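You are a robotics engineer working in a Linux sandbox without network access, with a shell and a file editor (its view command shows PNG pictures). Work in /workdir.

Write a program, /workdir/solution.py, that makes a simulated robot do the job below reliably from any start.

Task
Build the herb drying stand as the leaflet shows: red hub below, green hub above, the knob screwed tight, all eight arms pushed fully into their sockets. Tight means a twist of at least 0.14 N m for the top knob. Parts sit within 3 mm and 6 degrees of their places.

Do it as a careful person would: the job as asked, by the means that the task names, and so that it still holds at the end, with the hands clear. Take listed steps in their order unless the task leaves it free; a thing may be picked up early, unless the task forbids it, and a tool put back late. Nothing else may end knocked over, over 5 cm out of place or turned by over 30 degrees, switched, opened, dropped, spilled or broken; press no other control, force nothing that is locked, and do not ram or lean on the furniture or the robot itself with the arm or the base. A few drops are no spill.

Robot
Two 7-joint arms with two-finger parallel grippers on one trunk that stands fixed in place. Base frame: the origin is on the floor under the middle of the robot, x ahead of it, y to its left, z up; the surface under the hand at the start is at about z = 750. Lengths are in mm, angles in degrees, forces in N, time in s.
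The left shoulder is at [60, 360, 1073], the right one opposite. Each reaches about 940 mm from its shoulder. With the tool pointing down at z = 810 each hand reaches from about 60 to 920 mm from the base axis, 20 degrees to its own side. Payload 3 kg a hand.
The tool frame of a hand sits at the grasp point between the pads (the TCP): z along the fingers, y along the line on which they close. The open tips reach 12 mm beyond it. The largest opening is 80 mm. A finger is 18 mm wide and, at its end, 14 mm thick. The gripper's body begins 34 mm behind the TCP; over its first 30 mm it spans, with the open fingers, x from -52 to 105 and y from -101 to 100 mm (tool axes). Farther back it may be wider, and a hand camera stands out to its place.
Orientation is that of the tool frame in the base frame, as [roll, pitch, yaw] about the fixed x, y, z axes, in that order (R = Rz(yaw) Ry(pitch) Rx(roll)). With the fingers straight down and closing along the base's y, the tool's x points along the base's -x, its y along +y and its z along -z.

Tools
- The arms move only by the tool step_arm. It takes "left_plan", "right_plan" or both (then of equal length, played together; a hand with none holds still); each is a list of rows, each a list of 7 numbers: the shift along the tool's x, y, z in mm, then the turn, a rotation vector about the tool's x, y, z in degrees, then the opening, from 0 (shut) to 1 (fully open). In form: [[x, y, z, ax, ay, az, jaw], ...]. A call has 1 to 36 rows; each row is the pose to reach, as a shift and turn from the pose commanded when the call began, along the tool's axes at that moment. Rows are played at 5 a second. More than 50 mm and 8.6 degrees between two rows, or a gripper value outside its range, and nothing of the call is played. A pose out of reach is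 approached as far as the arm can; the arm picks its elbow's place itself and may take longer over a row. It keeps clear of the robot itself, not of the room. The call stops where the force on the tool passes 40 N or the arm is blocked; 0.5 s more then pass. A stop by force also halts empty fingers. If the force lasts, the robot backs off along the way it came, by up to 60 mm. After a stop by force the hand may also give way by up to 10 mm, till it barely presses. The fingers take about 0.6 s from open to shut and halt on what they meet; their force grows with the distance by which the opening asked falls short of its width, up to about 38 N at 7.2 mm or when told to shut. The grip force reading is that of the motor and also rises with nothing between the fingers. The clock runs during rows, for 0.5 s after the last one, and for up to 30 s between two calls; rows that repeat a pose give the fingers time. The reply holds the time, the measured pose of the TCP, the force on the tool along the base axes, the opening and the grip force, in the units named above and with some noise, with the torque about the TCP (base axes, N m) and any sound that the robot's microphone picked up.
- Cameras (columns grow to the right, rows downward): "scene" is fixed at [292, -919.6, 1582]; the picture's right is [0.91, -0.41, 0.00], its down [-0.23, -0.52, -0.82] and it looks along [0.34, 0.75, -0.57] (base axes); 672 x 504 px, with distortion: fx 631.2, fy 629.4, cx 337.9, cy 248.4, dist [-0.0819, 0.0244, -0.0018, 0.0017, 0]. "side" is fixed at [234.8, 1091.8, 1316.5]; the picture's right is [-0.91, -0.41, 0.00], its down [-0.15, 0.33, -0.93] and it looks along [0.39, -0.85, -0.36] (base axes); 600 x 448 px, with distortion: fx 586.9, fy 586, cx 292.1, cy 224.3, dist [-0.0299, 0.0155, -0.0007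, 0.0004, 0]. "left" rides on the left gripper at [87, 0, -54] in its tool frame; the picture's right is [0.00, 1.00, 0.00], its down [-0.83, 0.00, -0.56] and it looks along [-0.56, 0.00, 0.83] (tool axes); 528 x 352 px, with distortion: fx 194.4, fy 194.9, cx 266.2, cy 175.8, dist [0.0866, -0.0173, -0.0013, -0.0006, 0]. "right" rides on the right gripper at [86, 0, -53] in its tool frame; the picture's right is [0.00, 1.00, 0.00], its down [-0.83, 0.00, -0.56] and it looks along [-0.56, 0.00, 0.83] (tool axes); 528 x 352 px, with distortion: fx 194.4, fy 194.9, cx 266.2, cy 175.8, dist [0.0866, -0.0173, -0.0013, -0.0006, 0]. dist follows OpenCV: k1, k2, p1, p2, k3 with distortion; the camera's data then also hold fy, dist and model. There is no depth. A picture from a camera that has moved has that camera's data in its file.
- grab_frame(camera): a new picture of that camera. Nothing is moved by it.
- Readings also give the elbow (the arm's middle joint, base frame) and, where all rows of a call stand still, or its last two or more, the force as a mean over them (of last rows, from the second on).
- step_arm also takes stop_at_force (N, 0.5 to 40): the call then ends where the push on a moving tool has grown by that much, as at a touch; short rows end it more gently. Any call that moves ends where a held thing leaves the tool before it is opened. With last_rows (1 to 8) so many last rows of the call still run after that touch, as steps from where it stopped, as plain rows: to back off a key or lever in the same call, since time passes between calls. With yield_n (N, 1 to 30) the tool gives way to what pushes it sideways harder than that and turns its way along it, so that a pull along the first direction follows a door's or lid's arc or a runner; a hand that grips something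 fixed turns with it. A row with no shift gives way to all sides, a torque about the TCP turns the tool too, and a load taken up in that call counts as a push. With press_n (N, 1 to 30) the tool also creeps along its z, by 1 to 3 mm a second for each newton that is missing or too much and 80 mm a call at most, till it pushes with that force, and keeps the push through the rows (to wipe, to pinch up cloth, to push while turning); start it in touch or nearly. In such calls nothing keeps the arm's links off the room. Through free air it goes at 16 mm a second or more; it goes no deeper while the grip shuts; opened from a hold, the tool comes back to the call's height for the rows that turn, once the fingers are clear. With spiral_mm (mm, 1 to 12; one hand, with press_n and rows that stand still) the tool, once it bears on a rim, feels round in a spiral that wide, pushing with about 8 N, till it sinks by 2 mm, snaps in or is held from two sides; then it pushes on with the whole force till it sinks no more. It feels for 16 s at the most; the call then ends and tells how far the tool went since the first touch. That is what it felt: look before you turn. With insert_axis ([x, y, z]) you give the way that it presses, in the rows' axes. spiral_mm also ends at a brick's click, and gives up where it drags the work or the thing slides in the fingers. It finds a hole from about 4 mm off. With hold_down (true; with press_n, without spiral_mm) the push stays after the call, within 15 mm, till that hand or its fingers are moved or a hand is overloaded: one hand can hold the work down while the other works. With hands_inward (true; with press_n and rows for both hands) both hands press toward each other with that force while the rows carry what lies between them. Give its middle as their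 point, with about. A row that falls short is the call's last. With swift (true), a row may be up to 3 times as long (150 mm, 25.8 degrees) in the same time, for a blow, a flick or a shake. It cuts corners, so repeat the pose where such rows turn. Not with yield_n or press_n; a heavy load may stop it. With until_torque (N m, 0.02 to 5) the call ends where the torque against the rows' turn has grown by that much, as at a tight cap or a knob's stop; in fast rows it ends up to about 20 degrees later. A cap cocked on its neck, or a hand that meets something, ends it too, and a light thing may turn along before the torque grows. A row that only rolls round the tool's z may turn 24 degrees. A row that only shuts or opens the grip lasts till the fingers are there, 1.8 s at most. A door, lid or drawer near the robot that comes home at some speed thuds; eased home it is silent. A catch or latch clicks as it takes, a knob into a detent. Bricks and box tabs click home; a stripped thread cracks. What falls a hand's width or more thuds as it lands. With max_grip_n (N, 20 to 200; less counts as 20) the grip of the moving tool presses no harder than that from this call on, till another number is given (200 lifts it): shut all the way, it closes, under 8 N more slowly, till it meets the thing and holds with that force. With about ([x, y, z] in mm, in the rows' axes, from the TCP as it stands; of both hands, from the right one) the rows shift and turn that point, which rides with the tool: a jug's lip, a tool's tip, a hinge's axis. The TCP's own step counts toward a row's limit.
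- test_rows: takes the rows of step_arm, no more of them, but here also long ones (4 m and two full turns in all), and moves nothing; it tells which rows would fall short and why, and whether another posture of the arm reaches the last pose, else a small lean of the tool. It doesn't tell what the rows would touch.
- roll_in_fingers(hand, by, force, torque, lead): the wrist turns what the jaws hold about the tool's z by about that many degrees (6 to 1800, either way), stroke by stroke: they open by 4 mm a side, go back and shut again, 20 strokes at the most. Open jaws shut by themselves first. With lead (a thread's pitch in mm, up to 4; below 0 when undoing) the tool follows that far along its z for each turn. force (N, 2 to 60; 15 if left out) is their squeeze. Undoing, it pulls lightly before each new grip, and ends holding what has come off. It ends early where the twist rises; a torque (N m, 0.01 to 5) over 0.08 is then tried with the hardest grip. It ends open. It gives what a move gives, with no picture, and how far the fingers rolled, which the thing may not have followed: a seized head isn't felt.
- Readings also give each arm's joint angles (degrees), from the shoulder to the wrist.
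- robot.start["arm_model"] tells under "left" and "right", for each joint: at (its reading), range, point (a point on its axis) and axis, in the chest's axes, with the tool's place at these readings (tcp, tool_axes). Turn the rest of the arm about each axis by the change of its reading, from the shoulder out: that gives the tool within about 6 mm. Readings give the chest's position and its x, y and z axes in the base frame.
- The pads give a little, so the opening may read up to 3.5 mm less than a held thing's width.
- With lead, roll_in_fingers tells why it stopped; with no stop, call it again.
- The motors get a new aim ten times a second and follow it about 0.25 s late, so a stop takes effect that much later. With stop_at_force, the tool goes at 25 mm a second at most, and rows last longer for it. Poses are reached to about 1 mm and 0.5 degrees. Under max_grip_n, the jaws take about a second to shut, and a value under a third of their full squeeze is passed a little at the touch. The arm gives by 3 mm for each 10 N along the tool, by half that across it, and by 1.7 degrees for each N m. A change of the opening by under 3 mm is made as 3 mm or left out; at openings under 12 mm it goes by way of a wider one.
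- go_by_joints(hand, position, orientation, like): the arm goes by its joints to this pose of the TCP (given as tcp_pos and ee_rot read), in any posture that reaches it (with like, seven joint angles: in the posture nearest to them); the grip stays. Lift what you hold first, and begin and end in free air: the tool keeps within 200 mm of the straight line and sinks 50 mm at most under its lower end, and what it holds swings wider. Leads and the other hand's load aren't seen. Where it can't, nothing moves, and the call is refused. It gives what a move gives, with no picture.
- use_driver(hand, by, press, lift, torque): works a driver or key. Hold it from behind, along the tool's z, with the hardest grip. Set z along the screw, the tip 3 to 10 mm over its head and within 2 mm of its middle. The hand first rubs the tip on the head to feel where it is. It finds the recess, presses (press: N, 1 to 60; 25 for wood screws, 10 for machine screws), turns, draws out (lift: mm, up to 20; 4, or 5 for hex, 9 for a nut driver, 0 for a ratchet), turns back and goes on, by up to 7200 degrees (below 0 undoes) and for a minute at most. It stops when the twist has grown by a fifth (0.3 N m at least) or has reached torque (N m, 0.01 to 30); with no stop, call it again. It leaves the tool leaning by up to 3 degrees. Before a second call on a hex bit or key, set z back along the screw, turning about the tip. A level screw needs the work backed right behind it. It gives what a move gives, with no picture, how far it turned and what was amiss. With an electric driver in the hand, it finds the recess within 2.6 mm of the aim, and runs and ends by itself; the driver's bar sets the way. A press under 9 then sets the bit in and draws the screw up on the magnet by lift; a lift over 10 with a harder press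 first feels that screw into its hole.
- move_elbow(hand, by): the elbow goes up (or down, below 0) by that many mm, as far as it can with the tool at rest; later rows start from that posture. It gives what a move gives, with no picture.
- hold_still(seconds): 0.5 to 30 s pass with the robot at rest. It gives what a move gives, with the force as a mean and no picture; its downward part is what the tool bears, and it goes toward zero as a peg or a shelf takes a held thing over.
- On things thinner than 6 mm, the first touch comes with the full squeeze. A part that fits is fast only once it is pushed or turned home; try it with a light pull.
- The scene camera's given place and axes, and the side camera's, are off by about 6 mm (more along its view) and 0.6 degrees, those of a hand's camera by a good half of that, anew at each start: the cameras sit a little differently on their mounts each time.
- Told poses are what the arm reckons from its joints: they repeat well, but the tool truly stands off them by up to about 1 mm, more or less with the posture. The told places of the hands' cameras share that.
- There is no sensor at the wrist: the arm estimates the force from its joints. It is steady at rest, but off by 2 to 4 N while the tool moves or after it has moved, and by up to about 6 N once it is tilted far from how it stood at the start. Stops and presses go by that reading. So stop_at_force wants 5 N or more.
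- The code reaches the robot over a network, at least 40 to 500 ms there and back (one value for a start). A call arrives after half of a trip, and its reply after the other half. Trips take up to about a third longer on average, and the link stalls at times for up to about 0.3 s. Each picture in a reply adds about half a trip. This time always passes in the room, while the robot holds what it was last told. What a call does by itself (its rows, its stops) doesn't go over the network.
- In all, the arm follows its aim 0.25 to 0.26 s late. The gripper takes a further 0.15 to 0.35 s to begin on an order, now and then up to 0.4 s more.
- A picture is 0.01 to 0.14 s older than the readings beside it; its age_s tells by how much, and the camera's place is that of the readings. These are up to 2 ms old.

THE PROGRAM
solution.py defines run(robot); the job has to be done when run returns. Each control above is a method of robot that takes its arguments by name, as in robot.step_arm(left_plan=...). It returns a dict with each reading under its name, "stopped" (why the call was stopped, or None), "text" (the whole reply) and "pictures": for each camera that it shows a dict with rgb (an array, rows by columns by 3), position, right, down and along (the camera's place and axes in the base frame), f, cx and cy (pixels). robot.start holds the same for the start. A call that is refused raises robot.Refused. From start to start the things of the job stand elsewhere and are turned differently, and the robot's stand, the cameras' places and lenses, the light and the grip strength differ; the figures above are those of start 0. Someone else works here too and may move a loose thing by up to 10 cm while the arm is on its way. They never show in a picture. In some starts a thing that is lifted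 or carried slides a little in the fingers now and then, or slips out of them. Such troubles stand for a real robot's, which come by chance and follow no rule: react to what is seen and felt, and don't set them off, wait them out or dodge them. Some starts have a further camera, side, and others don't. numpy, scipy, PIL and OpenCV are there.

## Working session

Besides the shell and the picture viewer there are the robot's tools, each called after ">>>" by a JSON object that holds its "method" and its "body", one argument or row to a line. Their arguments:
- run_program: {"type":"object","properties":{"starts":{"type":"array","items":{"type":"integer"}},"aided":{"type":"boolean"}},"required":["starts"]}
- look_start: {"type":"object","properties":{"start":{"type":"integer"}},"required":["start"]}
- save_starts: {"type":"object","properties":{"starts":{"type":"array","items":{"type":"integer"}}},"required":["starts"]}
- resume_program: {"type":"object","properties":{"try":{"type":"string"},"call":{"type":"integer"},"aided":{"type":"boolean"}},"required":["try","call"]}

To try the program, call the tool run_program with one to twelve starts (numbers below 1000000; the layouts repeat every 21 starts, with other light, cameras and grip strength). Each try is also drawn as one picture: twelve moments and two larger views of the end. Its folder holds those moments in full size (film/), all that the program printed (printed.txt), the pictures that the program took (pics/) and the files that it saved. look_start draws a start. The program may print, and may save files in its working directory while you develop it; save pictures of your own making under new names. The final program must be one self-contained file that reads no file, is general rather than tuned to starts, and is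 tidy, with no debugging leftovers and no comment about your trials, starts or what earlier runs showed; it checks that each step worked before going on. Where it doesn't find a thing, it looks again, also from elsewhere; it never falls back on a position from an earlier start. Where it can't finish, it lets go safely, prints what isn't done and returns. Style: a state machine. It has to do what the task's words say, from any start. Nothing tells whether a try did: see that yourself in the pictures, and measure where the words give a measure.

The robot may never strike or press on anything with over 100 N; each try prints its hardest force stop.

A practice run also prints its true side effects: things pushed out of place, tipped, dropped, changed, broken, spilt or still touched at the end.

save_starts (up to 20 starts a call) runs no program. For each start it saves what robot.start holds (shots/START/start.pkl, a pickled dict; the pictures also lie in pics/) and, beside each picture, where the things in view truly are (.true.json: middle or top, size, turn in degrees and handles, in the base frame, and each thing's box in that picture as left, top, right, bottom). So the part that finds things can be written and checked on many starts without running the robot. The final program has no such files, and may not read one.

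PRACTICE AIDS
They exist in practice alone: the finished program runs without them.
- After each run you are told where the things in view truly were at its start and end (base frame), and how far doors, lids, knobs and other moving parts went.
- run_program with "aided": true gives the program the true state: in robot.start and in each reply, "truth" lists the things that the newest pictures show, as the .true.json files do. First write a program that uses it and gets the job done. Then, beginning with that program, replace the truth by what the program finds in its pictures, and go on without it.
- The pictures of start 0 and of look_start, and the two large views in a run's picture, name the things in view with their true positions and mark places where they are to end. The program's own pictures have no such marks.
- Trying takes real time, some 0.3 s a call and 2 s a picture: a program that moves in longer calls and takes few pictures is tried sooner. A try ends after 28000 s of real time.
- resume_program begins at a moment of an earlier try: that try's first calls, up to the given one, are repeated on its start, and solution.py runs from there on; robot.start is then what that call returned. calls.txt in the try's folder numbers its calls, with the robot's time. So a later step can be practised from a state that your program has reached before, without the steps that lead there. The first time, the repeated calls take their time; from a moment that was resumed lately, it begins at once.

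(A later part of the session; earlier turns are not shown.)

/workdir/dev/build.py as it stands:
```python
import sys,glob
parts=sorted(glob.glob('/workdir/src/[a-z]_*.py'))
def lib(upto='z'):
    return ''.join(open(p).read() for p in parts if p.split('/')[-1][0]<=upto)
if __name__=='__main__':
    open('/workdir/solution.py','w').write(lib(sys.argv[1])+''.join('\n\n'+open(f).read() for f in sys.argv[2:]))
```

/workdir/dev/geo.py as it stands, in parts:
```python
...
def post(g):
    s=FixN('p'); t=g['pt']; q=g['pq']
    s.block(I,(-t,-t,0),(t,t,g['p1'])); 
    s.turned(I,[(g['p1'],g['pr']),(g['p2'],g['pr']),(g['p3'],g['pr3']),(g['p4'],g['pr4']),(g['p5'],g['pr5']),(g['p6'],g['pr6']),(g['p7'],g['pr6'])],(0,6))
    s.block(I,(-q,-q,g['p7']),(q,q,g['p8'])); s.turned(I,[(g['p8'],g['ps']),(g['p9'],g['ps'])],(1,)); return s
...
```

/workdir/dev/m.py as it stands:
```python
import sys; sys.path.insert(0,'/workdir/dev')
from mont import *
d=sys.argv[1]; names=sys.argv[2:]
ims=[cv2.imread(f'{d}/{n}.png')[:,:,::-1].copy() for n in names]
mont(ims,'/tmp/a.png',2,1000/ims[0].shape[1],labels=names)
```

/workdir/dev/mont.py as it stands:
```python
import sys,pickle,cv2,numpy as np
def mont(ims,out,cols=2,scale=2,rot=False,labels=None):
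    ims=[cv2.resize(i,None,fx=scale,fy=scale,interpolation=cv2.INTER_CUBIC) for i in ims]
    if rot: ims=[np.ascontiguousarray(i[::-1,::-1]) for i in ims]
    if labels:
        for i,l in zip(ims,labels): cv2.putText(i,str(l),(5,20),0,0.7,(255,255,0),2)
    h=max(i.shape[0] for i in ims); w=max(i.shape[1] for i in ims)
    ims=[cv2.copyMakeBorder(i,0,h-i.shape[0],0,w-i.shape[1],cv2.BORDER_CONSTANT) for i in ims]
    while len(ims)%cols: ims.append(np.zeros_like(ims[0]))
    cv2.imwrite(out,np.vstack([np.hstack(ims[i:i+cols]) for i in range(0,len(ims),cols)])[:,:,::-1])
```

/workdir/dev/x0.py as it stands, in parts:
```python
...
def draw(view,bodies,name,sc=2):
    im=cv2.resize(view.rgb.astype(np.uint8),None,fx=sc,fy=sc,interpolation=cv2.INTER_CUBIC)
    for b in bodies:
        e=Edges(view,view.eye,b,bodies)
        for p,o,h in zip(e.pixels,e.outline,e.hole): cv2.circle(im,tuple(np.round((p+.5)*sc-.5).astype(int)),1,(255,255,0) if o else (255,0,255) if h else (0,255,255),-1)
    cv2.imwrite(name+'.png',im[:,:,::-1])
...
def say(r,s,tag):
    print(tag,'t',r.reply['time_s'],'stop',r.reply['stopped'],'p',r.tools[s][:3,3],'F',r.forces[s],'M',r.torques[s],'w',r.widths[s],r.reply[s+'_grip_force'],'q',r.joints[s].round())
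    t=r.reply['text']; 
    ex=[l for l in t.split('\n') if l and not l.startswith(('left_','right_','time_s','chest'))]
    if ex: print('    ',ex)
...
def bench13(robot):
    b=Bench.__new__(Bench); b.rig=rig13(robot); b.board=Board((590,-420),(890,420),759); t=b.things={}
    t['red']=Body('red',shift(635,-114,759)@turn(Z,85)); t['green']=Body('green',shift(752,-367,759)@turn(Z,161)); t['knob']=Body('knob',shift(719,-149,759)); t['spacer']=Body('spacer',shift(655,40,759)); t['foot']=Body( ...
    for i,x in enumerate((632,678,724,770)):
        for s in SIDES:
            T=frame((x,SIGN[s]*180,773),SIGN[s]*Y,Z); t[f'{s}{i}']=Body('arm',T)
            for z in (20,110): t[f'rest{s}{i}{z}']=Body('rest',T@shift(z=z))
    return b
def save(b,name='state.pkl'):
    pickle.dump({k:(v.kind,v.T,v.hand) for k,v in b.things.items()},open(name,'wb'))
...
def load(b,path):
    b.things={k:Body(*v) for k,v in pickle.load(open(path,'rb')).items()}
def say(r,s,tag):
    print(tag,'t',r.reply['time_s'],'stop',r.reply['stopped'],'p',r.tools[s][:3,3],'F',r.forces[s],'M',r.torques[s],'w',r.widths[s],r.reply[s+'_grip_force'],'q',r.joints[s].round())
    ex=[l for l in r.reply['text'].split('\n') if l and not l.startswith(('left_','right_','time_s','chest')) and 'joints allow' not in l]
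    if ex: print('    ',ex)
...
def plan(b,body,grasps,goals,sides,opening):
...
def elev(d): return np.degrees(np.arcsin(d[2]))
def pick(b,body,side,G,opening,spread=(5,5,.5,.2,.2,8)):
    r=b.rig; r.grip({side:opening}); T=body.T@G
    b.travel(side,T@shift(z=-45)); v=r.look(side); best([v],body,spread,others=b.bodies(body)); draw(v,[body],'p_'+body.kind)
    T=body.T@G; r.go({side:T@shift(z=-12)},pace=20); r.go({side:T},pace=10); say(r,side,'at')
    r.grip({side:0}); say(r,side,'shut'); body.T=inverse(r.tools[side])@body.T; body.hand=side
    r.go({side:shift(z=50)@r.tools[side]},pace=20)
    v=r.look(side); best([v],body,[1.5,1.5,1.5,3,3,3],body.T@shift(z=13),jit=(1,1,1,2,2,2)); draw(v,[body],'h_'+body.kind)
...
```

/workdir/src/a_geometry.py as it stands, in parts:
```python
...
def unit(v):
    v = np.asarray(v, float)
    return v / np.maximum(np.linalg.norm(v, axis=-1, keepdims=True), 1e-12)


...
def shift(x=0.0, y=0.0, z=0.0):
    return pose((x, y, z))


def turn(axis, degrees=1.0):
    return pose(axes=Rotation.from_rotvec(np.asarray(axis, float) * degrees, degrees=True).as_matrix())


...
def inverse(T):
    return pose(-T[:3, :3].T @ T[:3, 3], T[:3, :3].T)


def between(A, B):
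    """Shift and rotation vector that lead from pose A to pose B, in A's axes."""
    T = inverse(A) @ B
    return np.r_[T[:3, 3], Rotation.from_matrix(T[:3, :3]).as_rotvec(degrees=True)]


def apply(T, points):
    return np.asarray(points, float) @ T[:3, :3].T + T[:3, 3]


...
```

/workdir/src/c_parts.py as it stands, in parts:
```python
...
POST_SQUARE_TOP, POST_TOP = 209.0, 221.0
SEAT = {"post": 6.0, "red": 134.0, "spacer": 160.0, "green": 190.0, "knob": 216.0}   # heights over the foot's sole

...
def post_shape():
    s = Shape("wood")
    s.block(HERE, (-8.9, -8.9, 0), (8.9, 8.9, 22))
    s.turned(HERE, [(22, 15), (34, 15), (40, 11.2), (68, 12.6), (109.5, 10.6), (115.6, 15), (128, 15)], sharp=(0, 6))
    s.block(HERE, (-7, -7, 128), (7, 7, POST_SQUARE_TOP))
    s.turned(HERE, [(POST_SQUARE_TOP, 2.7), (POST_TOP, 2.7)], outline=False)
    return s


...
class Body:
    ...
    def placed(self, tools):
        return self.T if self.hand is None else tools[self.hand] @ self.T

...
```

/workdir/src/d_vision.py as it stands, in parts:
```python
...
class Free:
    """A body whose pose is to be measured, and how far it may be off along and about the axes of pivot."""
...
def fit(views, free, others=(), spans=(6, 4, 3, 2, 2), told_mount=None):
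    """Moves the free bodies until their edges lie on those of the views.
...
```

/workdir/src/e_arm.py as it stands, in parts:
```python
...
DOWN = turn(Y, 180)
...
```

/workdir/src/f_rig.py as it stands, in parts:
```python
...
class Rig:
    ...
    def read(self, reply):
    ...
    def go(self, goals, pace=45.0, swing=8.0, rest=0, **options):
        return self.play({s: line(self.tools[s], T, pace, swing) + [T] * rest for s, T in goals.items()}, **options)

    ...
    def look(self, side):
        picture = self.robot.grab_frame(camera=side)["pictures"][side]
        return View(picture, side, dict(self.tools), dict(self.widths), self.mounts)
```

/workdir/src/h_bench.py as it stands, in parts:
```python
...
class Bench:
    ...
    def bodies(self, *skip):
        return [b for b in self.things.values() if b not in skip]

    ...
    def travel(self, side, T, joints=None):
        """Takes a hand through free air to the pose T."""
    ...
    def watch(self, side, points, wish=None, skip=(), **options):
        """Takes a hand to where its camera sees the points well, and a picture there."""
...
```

>>> {"method": "resume_program", "body": {
  "try": "009_start13",
  "call": 41,
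  "aided": true
}}

```text
start 13: the program ran to its end; ended at 197 s after 103 calls; force stops 0; side effects: none; picture: runs/010_start13/film.png
truly, at the start (base frame, mm): herb stand post middle [850.0, 241.0, 782.0], turned 147.0 degrees; hub spacer middle [655.0, 40.0, 774.0], turned -90.0 degrees; drying arm middle [770.0, 245.0, 773.0], turned 0.0 degrees; drying arm middle [724.0, 245.0, 773.0], turned 0.0 degrees; drying arm middle [678.0, 245.0, 773.0], turned 0.0 degrees; drying arm middle [632.0, 245.0, 773.0], turned 0.0 degrees; red hub middle [635.0, -114.0, 772.0], turned 85.0 degrees; drying arm middle [770.0, -245.0, 773.0], turned 0.0 degrees; drying arm middle [724.0, -245.0, 773.0], turned 0.0 degrees; drying arm middle [678.0, -245.0, 773.0], turned 0.0 degrees; drying arm middle [632.0, -245.0, 773.0], turned 0.0 degrees; green hub middle [752.0, -367.0, 772.0], turned 161.0 degrees; top knob middle [719.0, -149.0, 775.0], turned 85.0 degrees; herb stand work board middle [740.0, 0.0, 765.0], turned -90.0 degrees; herb stand foot middle [790.0, 0.0, 773.0], turned -90.0 degrees
truly, at the end (base frame, mm): herb stand post middle [751.0, -1.0, 876.0], turned -90.0 degrees; hub spacer middle [751.0, -1.0, 933.0], turned -89.0 degrees; drying arm middle [770.0, 245.0, 773.0], turned 0.0 degrees; drying arm middle [724.0, 245.0, 773.0], turned 0.0 degrees; drying arm middle [678.0, 245.0, 773.0], turned 0.0 degrees; drying arm middle [632.0, 245.0, 773.0], turned 0.0 degrees; red hub middle [751.0, -1.0, 905.0], turned 90.0 degrees; drying arm middle [770.0, -245.0, 773.0], turned 0.0 degrees; drying arm middle [724.0, -245.0, 773.0], turned 0.0 degrees; drying arm middle [678.0, -245.0, 773.0], turned 0.0 degrees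; drying arm middle [632.0, -245.0, 773.0], turned 0.0 degrees; green hub middle [751.0, -1.0, 961.0], turned -179.0 degrees; top knob middle [719.0, -149.0, 775.0], turned 85.0 degrees; herb stand foot middle [751.0, -1.0, 773.0], turned -90.0 degrees; herb stand work board middle [740.0, 0.0, 765.0], turned -90.0 degrees; herb stand leaflet middle [1092.0, 49.0, 883.0], turned -101.0 degrees
truly, parts that move: kitchen scale tare button slides from 0 (shut) to 2 (open) mm: -0 at the start, -0 to -0 on the way, -0 at the end
-0.04]
z12 t 146.8 stop None p [750.3  -1.2 954.2] F [ 0.   0.5 -0.5] M [ 0.08 -0.05  0.1 ] w 29.4 21.8 q [27. 44.  2. 72. -8. 56. 32.]
   rel [ 0.06 -0.24 11.53 -0.31 -0.03 -0.03]
open t 148.7 stop None p [750.3  -1.2 954.4] F [ 0.   0.5 -0.4] M [ 0.08 -0.05  0.1 ] w 48.6 0.0 q [27. 44.  2. 72. -8. 56. 32.]
fit spacer 0.69 75 [ 0.97 -0.61 -1.22  0.1   0.23 -0.  ]
CALL spacer 149.9
green 1.058995750417392 right [ 0.99 45.81 -1.48 99.45 -5.12 25.38 23.5 ] [26.18 42.72  3.16 69.02 -7.7  60.09 31.  ] 0.22272419929504395 [  -0.87   -0.    -16.92  -15.69   -0.   -179.32]
fit green 0.89 265 [-0.36  1.56 -0.4   0.03  0.14 -0.47]
at t 163.9 stop None p [ 750.5 -368.7  774.6] F [-0.2  1.5 -0.4] M [-0.11  0.06 -0.08] w 66.6 0.2 q [  2.  46.  -2. 100.  -5.  25.  24.]
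shut t 165.9 stop None p [ 750.5 -368.9  774.7] F [-0.2  1.4 -0.5] M [-0.1   0.06 -0.08] w 42.9 21.9 q [  2.  46.  -2. 100.  -5.  25.  24.]
fit green 0.83 219 [-0.04  1.06  0.73  0.08  0.33 -0.25]
watch t 178.9 stop None p [713.5 105.3 927.8] F [2.4 1.  1.4] M [ 0.21  0.48 -0.25] w 49.5 0.0 q [ 11.  30.   6. 106.  81.  38.  18.]
post [ 0.13 -0.67 -0.01 -0.04 -0.01 -0.08] 0.887217748720402 held [-0.13  0.02 -0.1  -0.08  0.04 -0.06] 0.8866740825340083 rel [ 0.03  0.15 43.45 -0.44 -0.04  0.16]
post [-0.35 -0.16 -0.06 -0.05 -0.07  0.03] 0.9401565919943742 held [-0.01 -0.    0.01 -0.02  0.02  0.01] 0.9414233342093576 rel [-0.38 -0.16 39.61  0.19 -0.29  0.23]
z30.0 t 183.3 stop None p [750.9  -1.6 992.9] F [ 1.3 -0.2 -0.4] M [-0.03  0.11  0.02] w 42.9 21.5 q [25. 42.  4. 69. -9. 60. 32.]
   rel [ 0.16 -0.05 30.01 -0.01  0.11 -0.24]
z23.0 t 184.6 stop None p [751.   -1.4 985.8] F [-1.8  0.   0.3] M [-0.16 -0.24 -0.01] w 42.9 21.5 q [25. 43.  4. 70. -9. 59. 32.]
   rel [ 0.01 -0.29 22.92 -0.01  0.11  0.26]
z15.0 t 185.9 stop None p [751.   -1.6 977.9] F [-0.9  0.2  0.4] M [-0.07 -0.22  0.01] w 42.9 21.9 q [26. 43.  4. 70. -9. 58. 32.]
   rel [-0.01 -0.11 15.01 -0.01  0.01 -0.24]
z5 t 187.4 stop None p [751.2  -1.4 967.7] F [-0.1  0.8  1.8] M [ 0.09 -0.12 -0.08] w 42.9 21.8 q [25. 44.  4. 71. -9. 57. 32.]
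   rel [-0.28 -0.35  4.82 -0.01  0.01  0.26]
z1 t 188.5 stop None p [750.5  -1.7 964.3] F [0.2 1.1 0.7] M [-0.06 -0.08 -0.15] w 42.9 21.9 q [26. 44.  4. 71. -9. 57. 32.]
   rel [ 0.4  -0.06  1.41 -0.01  0.01 -0.34]
open t 190.3 stop None p [750.5  -1.7 964.5] F [0.3 1.1 1.3] M [-0.05 -0.07 -0.15] w 65.7 0.2 q [26. 44.  4. 71. -9. 57. 32.]
fit green 0.68 184 [ 1.53 -0.98  1.23  0.54 -0.41  0.24]
CALL green 191.6
```

```bash
cd /workdir; cut -c1-190 runs/010_start13/printed.txt | head -50; tail -3 runs/010_start13/calls.txt; python3 dev/m.py runs/010_start13 t_red_left t_red_right d_red e_red t_spacer_left e_green
```

```text
red 0.4325966688088398 right [ 19.5   39.44   3.64 108.64  -4.35  32.05  76.  ] [25.71 48.04  2.84 57.64 -2.02 73.11 73.  ] 0.20767664909362793 [ -0.   0. -17.   0.   0. 135.]
fit red 0.93 271 [-1.57 -0.35 -0.24  0.08 -0.   -0.47]
at t 71.6 stop None p [ 635.6 -115.6  775.9] F [0.  1.4 0.7] M [ 0.03 -0.05 -0.02] w 65.7 0.2 q [ 26.  40.  -3. 108.   4.  33.  71.]
shut t 73.8 stop None p [ 635.6 -115.5  775.8] F [-0.2  1.3  1.6] M [ 0.03 -0.05 -0.11] w 42.6 21.4 q [ 26.  40.  -3. 108.   3.  33.  72.]
fit red 0.82 222 [-0.5  -0.61  0.62 -0.65  0.39 -0.  ]
watch t 89.9 stop None p [654.9  37.1 930.4] F [ 0.6 -2.6  0.6] M [ 0.16  0.32 -0.06] w 49.5 0.0 q [  22.   25.    8.  115. -123.   30.   13.]
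post [-0.76  0.19 -0.88 -0.76  0.97  0.22] 0.9062140837610505 held [ 0.22  0.23  0.18  0.23  0.06 -0.11] 0.7399548393829684 rel [-2.46  3.67 99.78 -0.78 -0.79 -0.27]
post [-0.33  0.15 -0.17  0.31  0.42  0.04] 0.8987991253575367 held [-0.03 -0.1  -0.11 -0.08 -0.06  0.18] 0.7863814499161835 rel [ 0.55  0.72 96.45 -0.43  0.31 -0.13]
z86.0 t 94.6 stop None p [751.8  -1.7 994.7] F [-0.7  0.2 -0.7] M [ 0.04 -0.15  0.18] w 42.6 21.8 q [27. 53.  1. 48.  0. 80. 72.]
   rel [-0.34  0.24 86.45  0.2   0.1   0.37]
z79.0 t 95.9 stop None p [752.3  -1.2 987. ] F [-0.7  0.8 -0.8] M [ 0.02 -0.21  0.15] w 42.6 21.9 q [27. 52.  0. 51.  0. 77. 72.]
   rel [ 0.18 -0.45 78.75 -0.29 -0.12 -0.23]
z71.0 t 97.2 stop None p [752.   -0.5 979.2] F [ 1.   0.8 -1.6] M [ 0.06 -0.03  0.1 ] w 42.6 21.8 q [27. 53.  0. 50.  0. 77. 72.]
   rel [ 0.8  -0.08 70.95  0.13  0.02 -0.23]
z48.0 t 99.3 stop None p [752.   -1.8 955.7] F [ 0.3 -0.3 -0.1] M [ 0.19 -0.23  0.11] w 42.6 22.3 q [27. 54.  0. 53.  0. 74. 72.]
   rel [-0.61 -0.22 47.46  0.13  0.02  0.27]
open t 101.1 stop None p [752.   -1.8 956.1] F [ 0.3 -0.3  0.8] M [ 0.2  -0.23  0.11] w 65.4 0.0 q [27. 54.  0. 53.  0. 74. 72.]
fit red 0.82 216 [ 0.47 -2.51 -1.56  0.49  0.87  0.1 ]
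CALL red 102.4
spacer 0.3373007366031239 right [ 31.18  48.73   3.69  91.44 -15.53  32.44  46.  ] [26.23 41.94  3.02 69.03 -7.2  60.59 31.  ] 0.1307365894317627 [  0.69   0.   -25.94   0.   -10.     0.  ]
fit spacer 0.98 117 [ 0.6  -1.5  -0.44 -0.05 -0.05  0.  ]
at t 120.9 stop None p [654.5  38.1 784.3] F [0.4 0.  0.2] M [ 0.04 -0.22  0.15] w 47.4 0.0 q [ 30.  49.   4.  92. -17.  32.  47.]
shut t 122.9 stop None p [654.5  38.1 784.4] F [ 0.4  0.3 -0.1] M [-0.04 -0.24  0.15] w 29.4 22.2 q [ 30.  49.   4.  92. -17.  32.  47.]
fit spacer 0.87 83 [ 1.12 -0.66  0.68  0.42  0.07  0.  ]
watch t 137.1 stop None p [712.8 105.5 927.1] F [ 2.8 -0.6  1.8] M [ 0.34  0.49 -0.28] w 49.5 0.0 q [ 12.  30.   5. 106.  81.  39.  17.]
post [ 0.16 -0.99 -0.3  -0.29  0.09  0.08] 0.907447402883226 held [-0.04 -0.05  0.03  0.16  0.01 -0.  ] 0.9197527755296806 rel [-0.55  0.13 73.77  0.56 -0.12  0.2 ]
post [ 0.38 -0.31 -0.11 -0.11  0.    0.19] 0.9073137387946263 held [ 0.09 -0.02 -0.05 -0.19 -0.21  0.  ] 0.9344544475927823 rel [-0.46 -0.72 70.23 -0.22 -0.13 -0.01]
z60.0 t 141.6 stop None p [ 750.6   -0.7 1002.6] F [0.5 0.3 0.9] M [-0.06  0.11  0.07] w 29.4 22.4 q [27. 42.  2. 68. -7. 61. 31.]
   rel [-0.06  0.37 59.93  0.18  0.07 -0.04]
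z53.0 t 142.8 stop None p [750.8  -0.9 995. ] F [ 0.5  1.2 -0.4] M [-0.05  0.01  0.11] w 29.4 21.5 q [27. 42.  2. 69. -8. 61. 31.]
   rel [ 0.29  0.01 52.34 -0.22 -0.13 -0.01]
z45.0 t 144.1 stop None p [750.3  -1.  988.5] F [ 0.8  1.1 -0.6] M [-0.06  0.02  0.06] w 29.4 22.0 q [27. 43.  2. 69. -7. 60. 31.]
   rel [-0.3   0.1  45.82  0.18  0.17 -0.04]
z12 t 146.8 stop None p [750.3  -1.2 954.2] F [ 0.   0.5 -0.5] M [ 0.08 -0.05  0.1 ] w 29.4 21.8 q [27. 44.  2. 72. -8. 56. 32.]
   rel [ 0.06 -0.24 11.53 -0.31 -0.03 -0.03]
open t 148.7 stop None p [750.3  -1.2 954.4] F [ 0.   0.5 -0.4] M [ 0.08 -0.05  0.1 ] w 48.6 0.0 q [27. 44.  2. 72. -8. 56. 32.]
fit spacer 0.69 75 [ 0.97 -0.61 -1.22  0.1   0.23 -0.  ]
CALL spacer 149.9
green 1.058995750417392 right [ 0.99 45.81 -1.48 99.45 -5.12 25.38 23.5 ] [26.18 42.72  3.16 69.02 -7.7  60.09 31.  ] 0.22272419929504395 [  -0.87   -0.    -16.92  -15.69   -0.   -179.32]
fit green 0.89 265 [-0.36  1.56 -0.4   0.03  0.14 -0.47]
at t 163.9 stop None p [ 750.5 -368.7  774.6] F [-0.2  1.5 -0.4] M [-0.11  0.06 -0.08] w 66.6 0.2 q [  2.  46.  -2. 100.  -5.  25.  24.]
shut t 165.9 stop None p [ 750.5 -368.9  774.7] F [-0.2  1.4 -0.5] M [-0.1   0.06 -0.08] w 42.9 21.9 q [  2.  46.  -2. 100.  -5.  25.  24.]
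fit green 0.83 219 [-0.04  1.06  0.73  0.08  0.33 -0.25]
watch t 178.9 stop None p [713.5 105.3 927.8] F [2.4 1.  1.4] M [ 0.21  0.48 -0.25] w 49.5 0.0 q [ 11.  30.   6. 106.  81.  38.  18.]
post [ 0.13 -0.67 -0.01 -0.04 -0.01 -0.08] 0.887217748720402 held [-0.13  0.02 -0.1  -0.08  0.04 -0.06] 0.8866740825340083 rel [ 0.03  0.15 43.45 -0.44 -0.04  0.16]
post [-0.35 -0.16 -0.06 -0.05 -0.07  0.03] 0.9401565919943742 held [-0.01 -0.    0.01 -0.02  0.02  0.01] 0.9414233342093576 rel [-0.38 -0.16 39.61  0.19 -0.29  0.23]
z30.0 t 183.3 stop None p [750.9  -1.6 992.9] F [ 1.3 -0.2 -0.4] M [-0.03  0.11  0.02] w 42.9 21.5 q [25. 42.  4. 69. -9. 60. 32.]
   rel [ 0.16 -0.05 30.01 -0.01  0.11 -0.24]
z23.0 t 184.6 stop None p [751.   -1.4 985.8] F [-1.8  0.   0.3] M [-0.16 -0.24 -0.01] w 42.9 21.5 q [25. 43.  4. 70. -9. 59. 32.]
   rel [ 0.01 -0.29 22.92 -0.01  0.11  0.26]
142 191.8 s grab_frame
143 194.2 s go_by_joints
144 197.1 s go_by_joints
```

View /tmp/a.png

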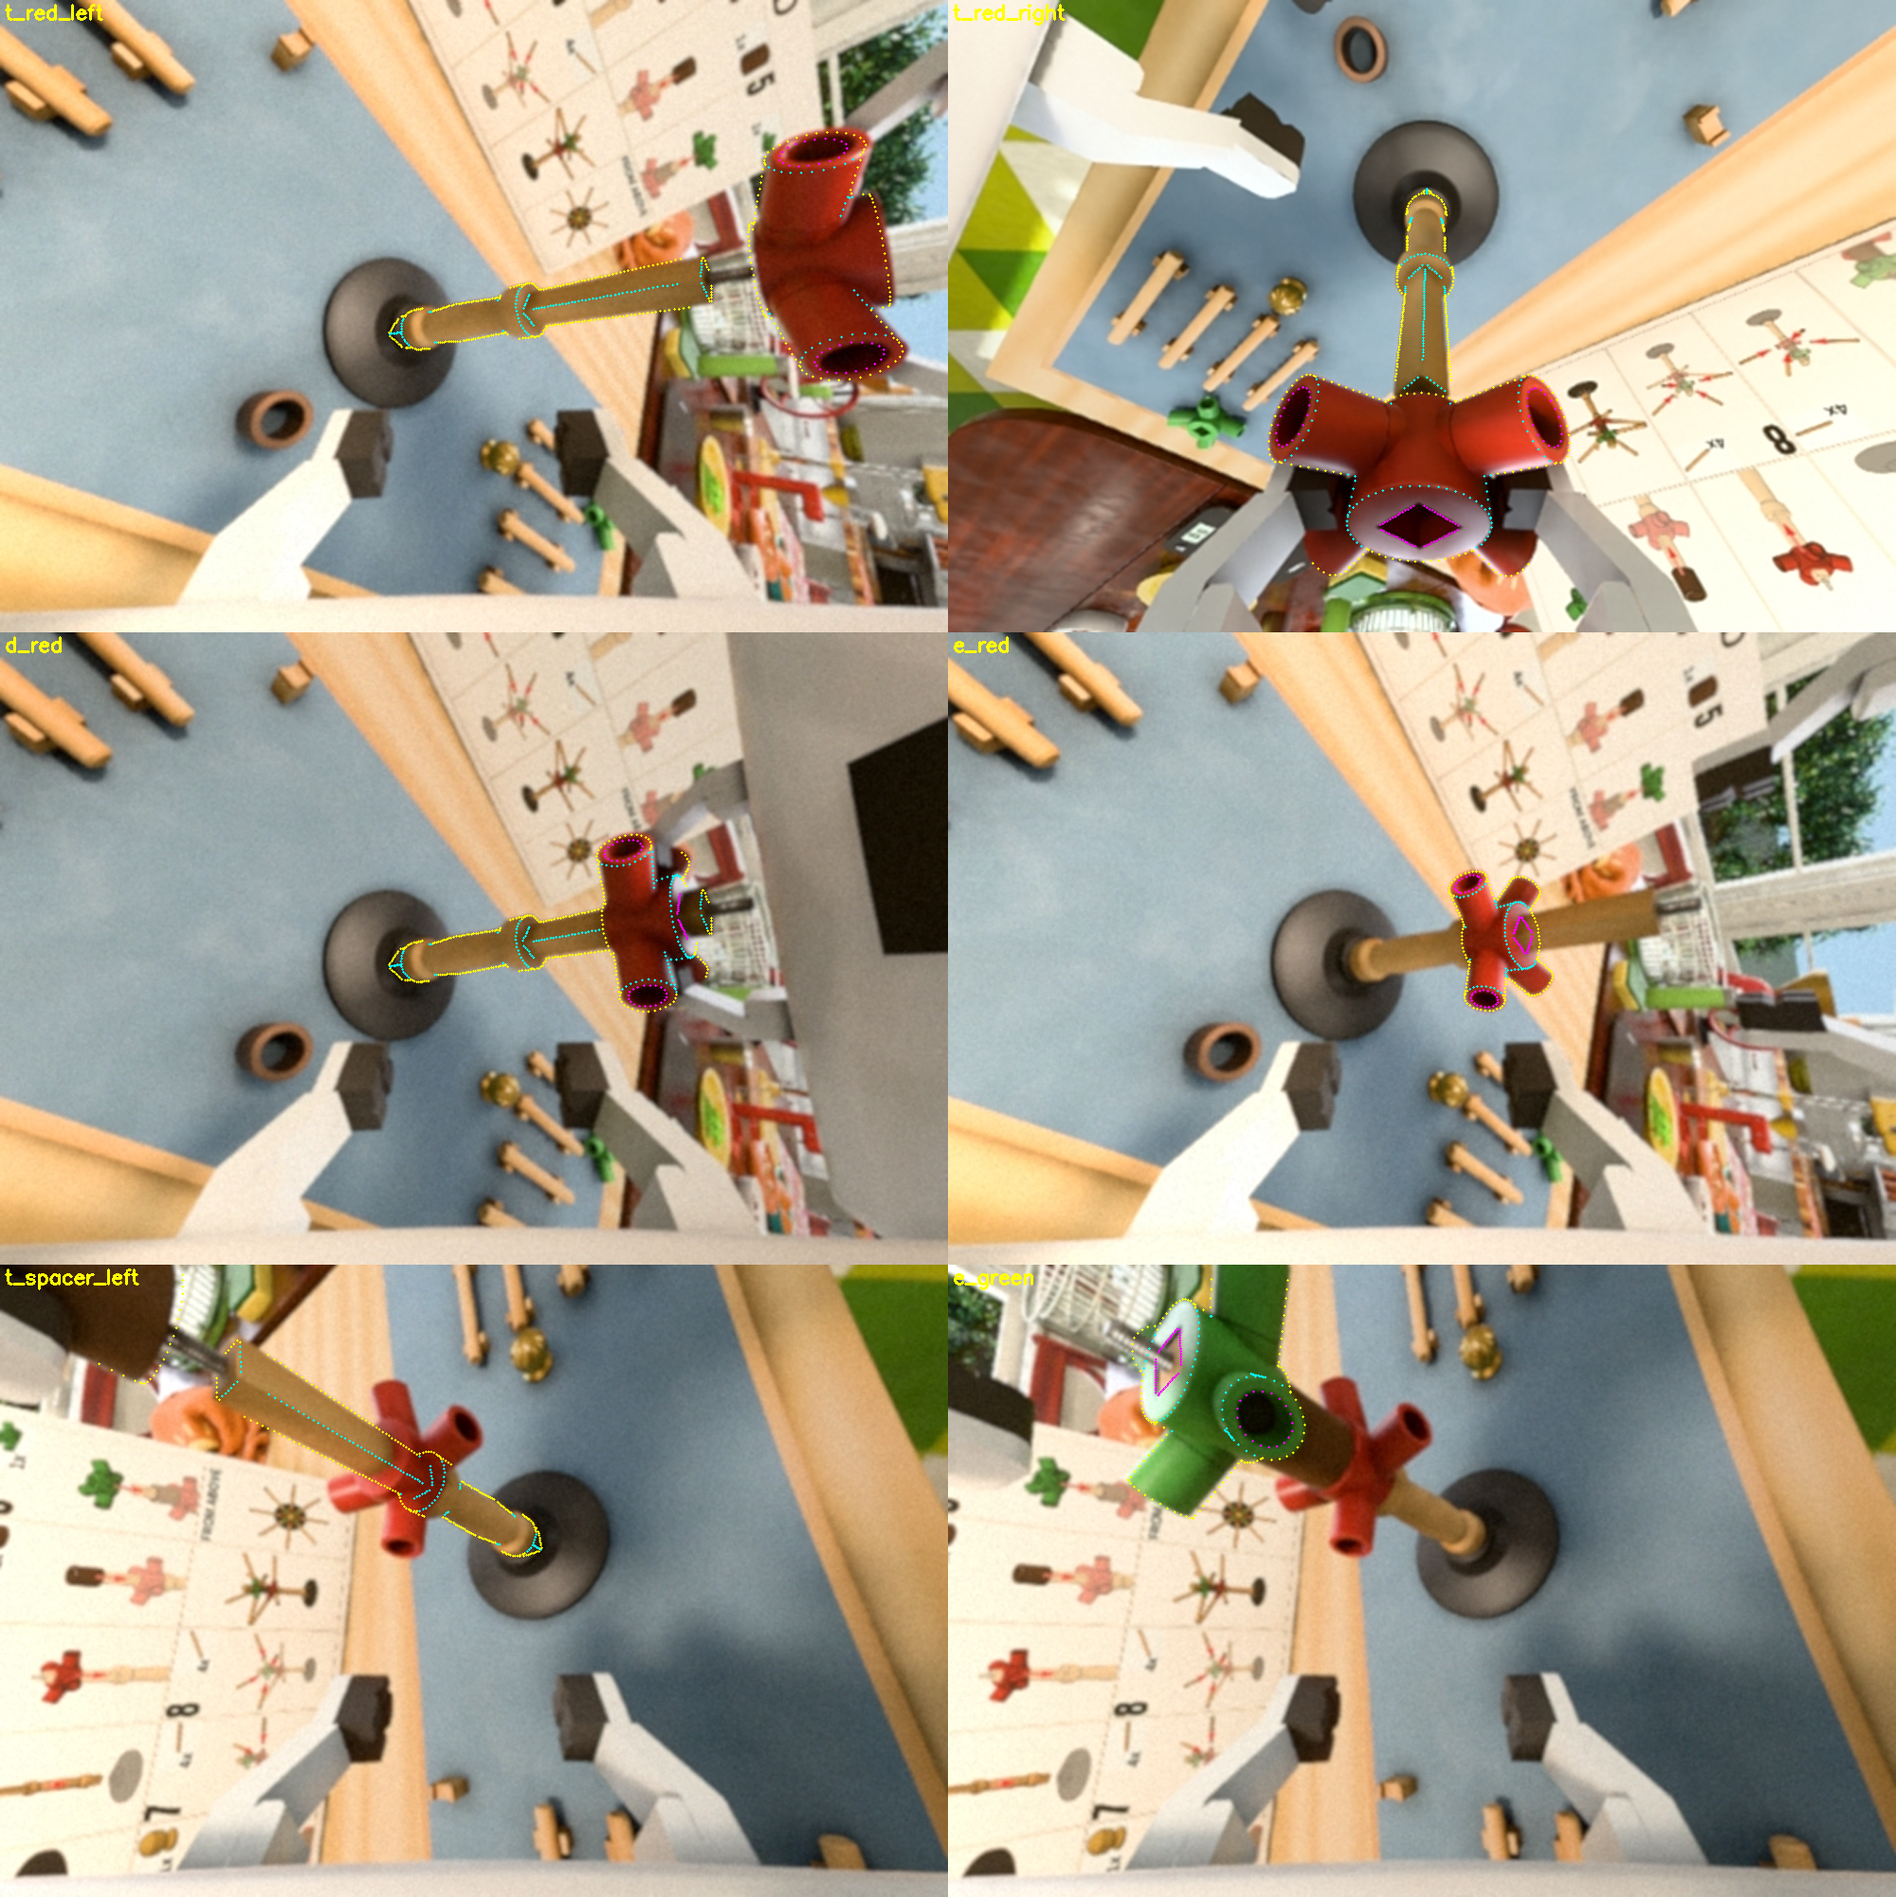

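```bash
cd /workdir; python3 - <<'E'
p='/workdir/src/c_parts.py'; s=open(p).read()
s=s.replace('"red": 134.0, "spacer": 160.0, "green": 190.0, "knob": 216.0','"red": 133.0, "spacer": 159.0, "green": 189.0, "knob": 215.0')
s=s.replace('(115.6, 15), (128, 15)]','(115.3, 15), (127, 15)]').replace('(-7, -7, 128)','(-7, -7, 127)')
open(p,'w').write(s)
E
cat > dev/x1.py <<'E'
def run(robot):
    b=bench13(robot); r=b.rig; load(b,'/workdir/runs/010_start13/green.pkl'); t=b.things; post=t['post']; foot=t['foot']
    body=t['knob']; op=48
    gr=[(shift(z=18)@turn(Z,a)@DOWN,0) for a in range(0,360,30)]
    goals=[shift(751,-1,988)@turn(Z,30*k) for k in range(12)]
    c,side,G,goal,q,q2=plan(b,body,gr,goals,['right'],op); print(c,side,q,q2)
    pick(b,body,side,G,op)
    body.T=inverse(G)
    goal=shift(z=-14)@goal
    def tgt(z): return goal@shift(z=z)@inverse(body.T)
    b.travel(side,tgt(40)); r.go({side:tgt(19)},pace=10); r.go({side:tgt(16)},pace=10)
    az=unit(r.tools[side][:3,0]*[1,1,0])
    pts=apply(post.T,[(0,0,z) for z in (180,190,205,220,235,250,260)])
    v=b.watch('left',pts,lambda d:((elev(d)-10)/25)**2+3*(d@az)**2,skip=(post,body,t['green'])); 
    vs=[v,r.look(side)]
    fs=[Free(t['green'],[1,1,1,.6,.6,1]),Free(body,[1,1,1,1,1,1],body.T@shift(z=13))]; fit(vs,fs,b.bodies(t['green'],body))
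    for v in vs: draw(v,[t['green'],body],f't_{body.kind}_{v.side}')
    print([(f.step,f.match) for f in fs], t['green'].T[:3,3], body.placed(r.tools)[:3,3])
    goal[:3,3]=apply(t['green'].T,26*Z)
    for z in (14,12,10,8,6,4,2):
        r.go({side:tgt(z)},pace=4,rest=2); say(r,side,f'z{z}'); print('   rel',between(goal,body.placed(r.tools)))
        if r.forces[side][2]>4: break
    draw(r.look('left'),[body],'k0')
    save(b)
    print('ROLL',r.reply['time_s'])
    for i in range(6):
        r.read(robot.roll_in_fingers(hand=side,by=720,lead=1.0,torque=0.18)); say(r,side,'roll'); print('   rel',between(goal,body.placed(r.tools)))
        print({k:v for k,v in r.reply.items() if not k.startswith(('left','right','chest')) and k not in('text','truth')})
        draw(r.look('left'),[body],f'k{i+1}')
        if 'twist' in r.reply['text'] or r.reply['stopped']: break
E
python3 dev/build.py h dev/x0.py dev/x1.py
```

```text
(no output)
```

>>> {"method": "resume_program", "body": {
  "try": "010_start13",
  "call": 144,
  "aided": true
}}

```text
start 13: the program ran to its end; ended at 522 s after 38 calls; force stops 0; side effects: none; picture: runs/011_start13/film.png
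truly, at the start (base frame, mm): herb stand post middle [850.0, 241.0, 782.0], turned 147.0 degrees; hub spacer middle [655.0, 40.0, 774.0], turned -90.0 degrees; drying arm middle [770.0, 245.0, 773.0], turned 0.0 degrees; drying arm middle [724.0, 245.0, 773.0], turned 0.0 degrees; drying arm middle [678.0, 245.0, 773.0], turned 0.0 degrees; drying arm middle [632.0, 245.0, 773.0], turned 0.0 degrees; red hub middle [635.0, -114.0, 772.0], turned 85.0 degrees; drying arm middle [770.0, -245.0, 773.0], turned 0.0 degrees; drying arm middle [724.0, -245.0, 773.0], turned 0.0 degrees; drying arm middle [678.0, -245.0, 773.0], turned 0.0 degrees; drying arm middle [632.0, -245.0, 773.0], turned 0.0 degrees; green hub middle [752.0, -367.0, 772.0], turned 161.0 degrees; top knob middle [719.0, -149.0, 775.0], turned 85.0 degrees; herb stand work board middle [740.0, 0.0, 765.0], turned -90.0 degrees; herb stand foot middle [790.0, 0.0, 773.0], turned -90.0 degrees
truly, at the end (base frame, mm): herb stand post middle [751.0, -1.0, 876.0], turned -89.0 degrees; hub spacer middle [751.0, -1.0, 933.0], turned -89.0 degrees; drying arm middle [770.0, 245.0, 773.0], turned 0.0 degrees; drying arm middle [724.0, 245.0, 773.0], turned 0.0 degrees; drying arm middle [678.0, 245.0, 773.0], turned 0.0 degrees; drying arm middle [632.0, 245.0, 773.0], turned 0.0 degrees; red hub middle [751.0, -1.0, 905.0], turned 91.0 degrees; drying arm middle [770.0, -245.0, 773.0], turned 0.0 degrees; drying arm middle [724.0, -245.0, 773.0], turned 0.0 degrees; drying arm middle [678.0, -245.0, 773.0], turned 0.0 degrees; drying arm middle [632.0, -245.0, 773.0], turned 0.0 degrees; green hub middle [751.0, -1.0, 961.0], turned -179.0 degrees; top knob middle [751.0, -1.0, 990.0], turned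 -122.0 degrees; herb stand foot middle [751.0, -1.0, 773.0], turned -90.0 degrees; herb stand work board middle [740.0, 0.0, 765.0], turned -90.0 degrees; herb stand leaflet middle [1092.0, 49.0, 883.0], turned -101.0 degrees
 -0. 80. 58.]
   rel [-0.56 -0.38 12.63  0.22  0.18 -0.  ]
z10 t 228.1 stop None p [ 751.5   -1.6 1001.4] F [1.3 0.6 0.2] M [ 0.17 -0.22  0.01] w 27.9 22.1 q [26. 51.  2. 51. -1. 78. 58.]
   rel [ 0.63 -0.06  9.93 -0.05 -0.47 -0.  ]
z8 t 229.3 stop None p [750.7  -1.4 998.7] F [ 1.4  0.1 -1.6] M [ 0.09 -0.22 -0.01] w 27.9 22.4 q [26. 52.  2. 50. -0. 79. 58.]
   rel [-0.35  0.18  7.23  0.08  0.15 -0.  ]
z6 t 230.6 stop None p [750.7  -1.4 998.6] F [1.3 0.1 0.2] M [ 0.09 -0.19 -0.01] w 27.9 22.1 q [26. 52.  2. 50. -0. 79. 58.]
   rel [-0.35  0.18  7.13  0.08  0.15 -0.  ]
z4 t 231.9 stop None p [750.9  -1.5 998.6] F [0.7 0.8 4.5] M [ 0.23 -0.1   0.  ] w 27.9 21.7 q [26. 52.  2. 50. -1. 79. 58.]
   rel [-0.07  0.04  7.13 -0.07 -0.11 -0.  ]
ROLL 231.9
roll t 295.8 stop None p [750.6  -2.4 999.1] F [-0.7  0.5 -0.6] M [-0.04 -0.04 -0.06] w 79.8 0.1 q [ 32.  51. -10.  52.   9.  78.  86.]
     ['fingers rolled: 231.0', 'strokes: 4']
   rel [ -0.5   -0.81   7.63  -0.02   0.12 -31.8 ]
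{'stopped': None, 'time_s': 295.8, 'fingers rolled': 231.0, 'strokes': 4, 'pictures': {}}
roll t 365.3 stop None p [ 751.7   -3.3 1000.2] F [-0.6  0.   0.5] M [ 0.03 -0.18 -0.11] w 80.1 0.0 q [ 33.  52. -11.  51.  10.  78.  87.]
     ['fingers rolled: 390.0', 'strokes: 5']
   rel [  0.61  -1.74   8.73  -0.1    0.05 -33.  ]
{'stopped': None, 'time_s': 365.3, 'fingers rolled': 390.0, 'strokes': 5, 'pictures': {}}
roll t 426.0 stop None p [752.5  -3.9 998.9] F [-0.7 -0.2 -0.6] M [ 0.22 -0.09 -0.21] w 42.3 0.0 q [31. 50. -8. 54.  7. 76. 88.]
     ['fingers rolled: 674.0', 'strokes: 7']
   rel [  1.64  -2.12   7.43   0.82  -0.48 -34.02]
{'stopped': None, 'time_s': 426.0, 'fingers rolled': 674.0, 'strokes': 7, 'pictures': {}}
roll t 487.4 stop None p [751.1  -3.7 998.5] F [ 0.3  0.5 -0.4] M [ 0.29 -0.02  0.12] w 42.3 0.1 q [31. 49. -7. 56.  7. 74. 89.]
     ['fingers rolled: 673.0', 'strokes: 7']
   rel [  0.34  -1.78   7.03   1.38  -0.65 -34.63]
{'stopped': None, 'time_s': 487.4, 'fingers rolled': 673.0, 'strokes': 7, 'pictures': {}}
roll t 521.2 stop the twist at the wrist rose to the torque asked for p [751.5  -3.7 998.7] F [0.  1.8 0.8] M [-0.11 -0.08 -0.04] w 42.0 0.2 q [27. 48.  0. 56.  1. 74. 43.]
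     ['fingers rolled: 141.0', 'strokes: 4', 'stopped: the twist at the wrist rose to the torque asked for']
   rel [ 1.   -1.59  7.24  1.62 -1.82 13.78]
{'stopped': 'the twist at the wrist rose to the torque asked for', 'time_s': 521.2, 'fingers rolled': 141.0, 'strokes': 4, 'pictures': {}}
```

```bash
cd /workdir; cut -c1-190 runs/011_start13/printed.txt | head -14; tail -14 runs/011_start13/calls.txt; python3 dev/m.py runs/011_start13 t_knob_left t_knob_right k0 k1 k3 k5
```

```text
1.1566833648757806 right [16.13 48.4   1.87 90.91 -2.14 40.72 49.  ] [26.48 51.24  1.95 49.97 -1.55 78.81 58.  ]
fit knob 0.8 66 [-0.27 -1.08  0.19  0.02 -0.01  0.  ]
at t 207.3 stop None p [ 717.9 -149.6  776.9] F [ 0.   0.6 -0.1] M [ 0.01 -0.2   0.  ] w 47.7 0.0 q [16. 48.  2. 91. -3. 40. 49.]
shut t 208.8 stop None p [ 718.3 -149.8  777.1] F [1.2 1.7 1.1] M [-0.09 -0.22 -0.09] w 27.9 22.4 q [16. 48.  2. 91. -3. 40. 49.]
fit knob 0.84 56 [ 1.09 -0.8  -0.34 -1.74 -1.58 -0.  ]
[(array([ 0.29,  1.21, -0.67, -0.31,  0.09, -0.41]), np.float64(0.7340737977536033)), (array([ 0.04, -0.15,  0.59, -0.56, -0.76,  0.  ]), np.float64(0.7485188022485075))] [750.64  -1.83 948.
z14 t 225.5 stop None p [ 751.4   -1.3 1005.2] F [0.6 2.2 0. ] M [-0.06 -0.21  0.05] w 27.9 21.8 q [26. 52.  2. 48. -1. 80. 58.]
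   rel [ 0.4   0.18 13.73 -0.24 -0.01  0.  ]
z12 t 226.8 stop None p [ 750.5   -2.  1004.1] F [ 1.1  1.3 -0.2] M [ 0.04 -0.14  0.03] w 27.9 21.8 q [26. 52.  2. 49. -0. 80. 58.]
   rel [-0.56 -0.38 12.63  0.22  0.18 -0.  ]
z10 t 228.1 stop None p [ 751.5   -1.6 1001.4] F [1.3 0.6 0.2] M [ 0.17 -0.22  0.01] w 27.9 22.1 q [26. 51.  2. 51. -1. 78. 58.]
   rel [ 0.63 -0.06  9.93 -0.05 -0.47 -0.  ]
z8 t 229.3 stop None p [750.7  -1.4 998.7] F [ 1.4  0.1 -1.6] M [ 0.09 -0.22 -0.01] w 27.9 22.4 q [26. 52.  2. 50. -0. 79. 58.]
   rel [-0.35  0.18  7.23  0.08  0.15 -0.  ]
169 229.3 s step_arm
170 230.6 s step_arm
171 231.9 s step_arm
172 232.1 s grab_frame
173 295.8 s roll_in_fingers
174 296.0 s grab_frame
175 365.3 s roll_in_fingers
176 365.5 s grab_frame
177 426.0 s roll_in_fingers
178 426.2 s grab_frame
179 487.4 s roll_in_fingers
180 487.6 s grab_frame
181 521.2 s roll_in_fingers
182 521.4 s grab_frame
```

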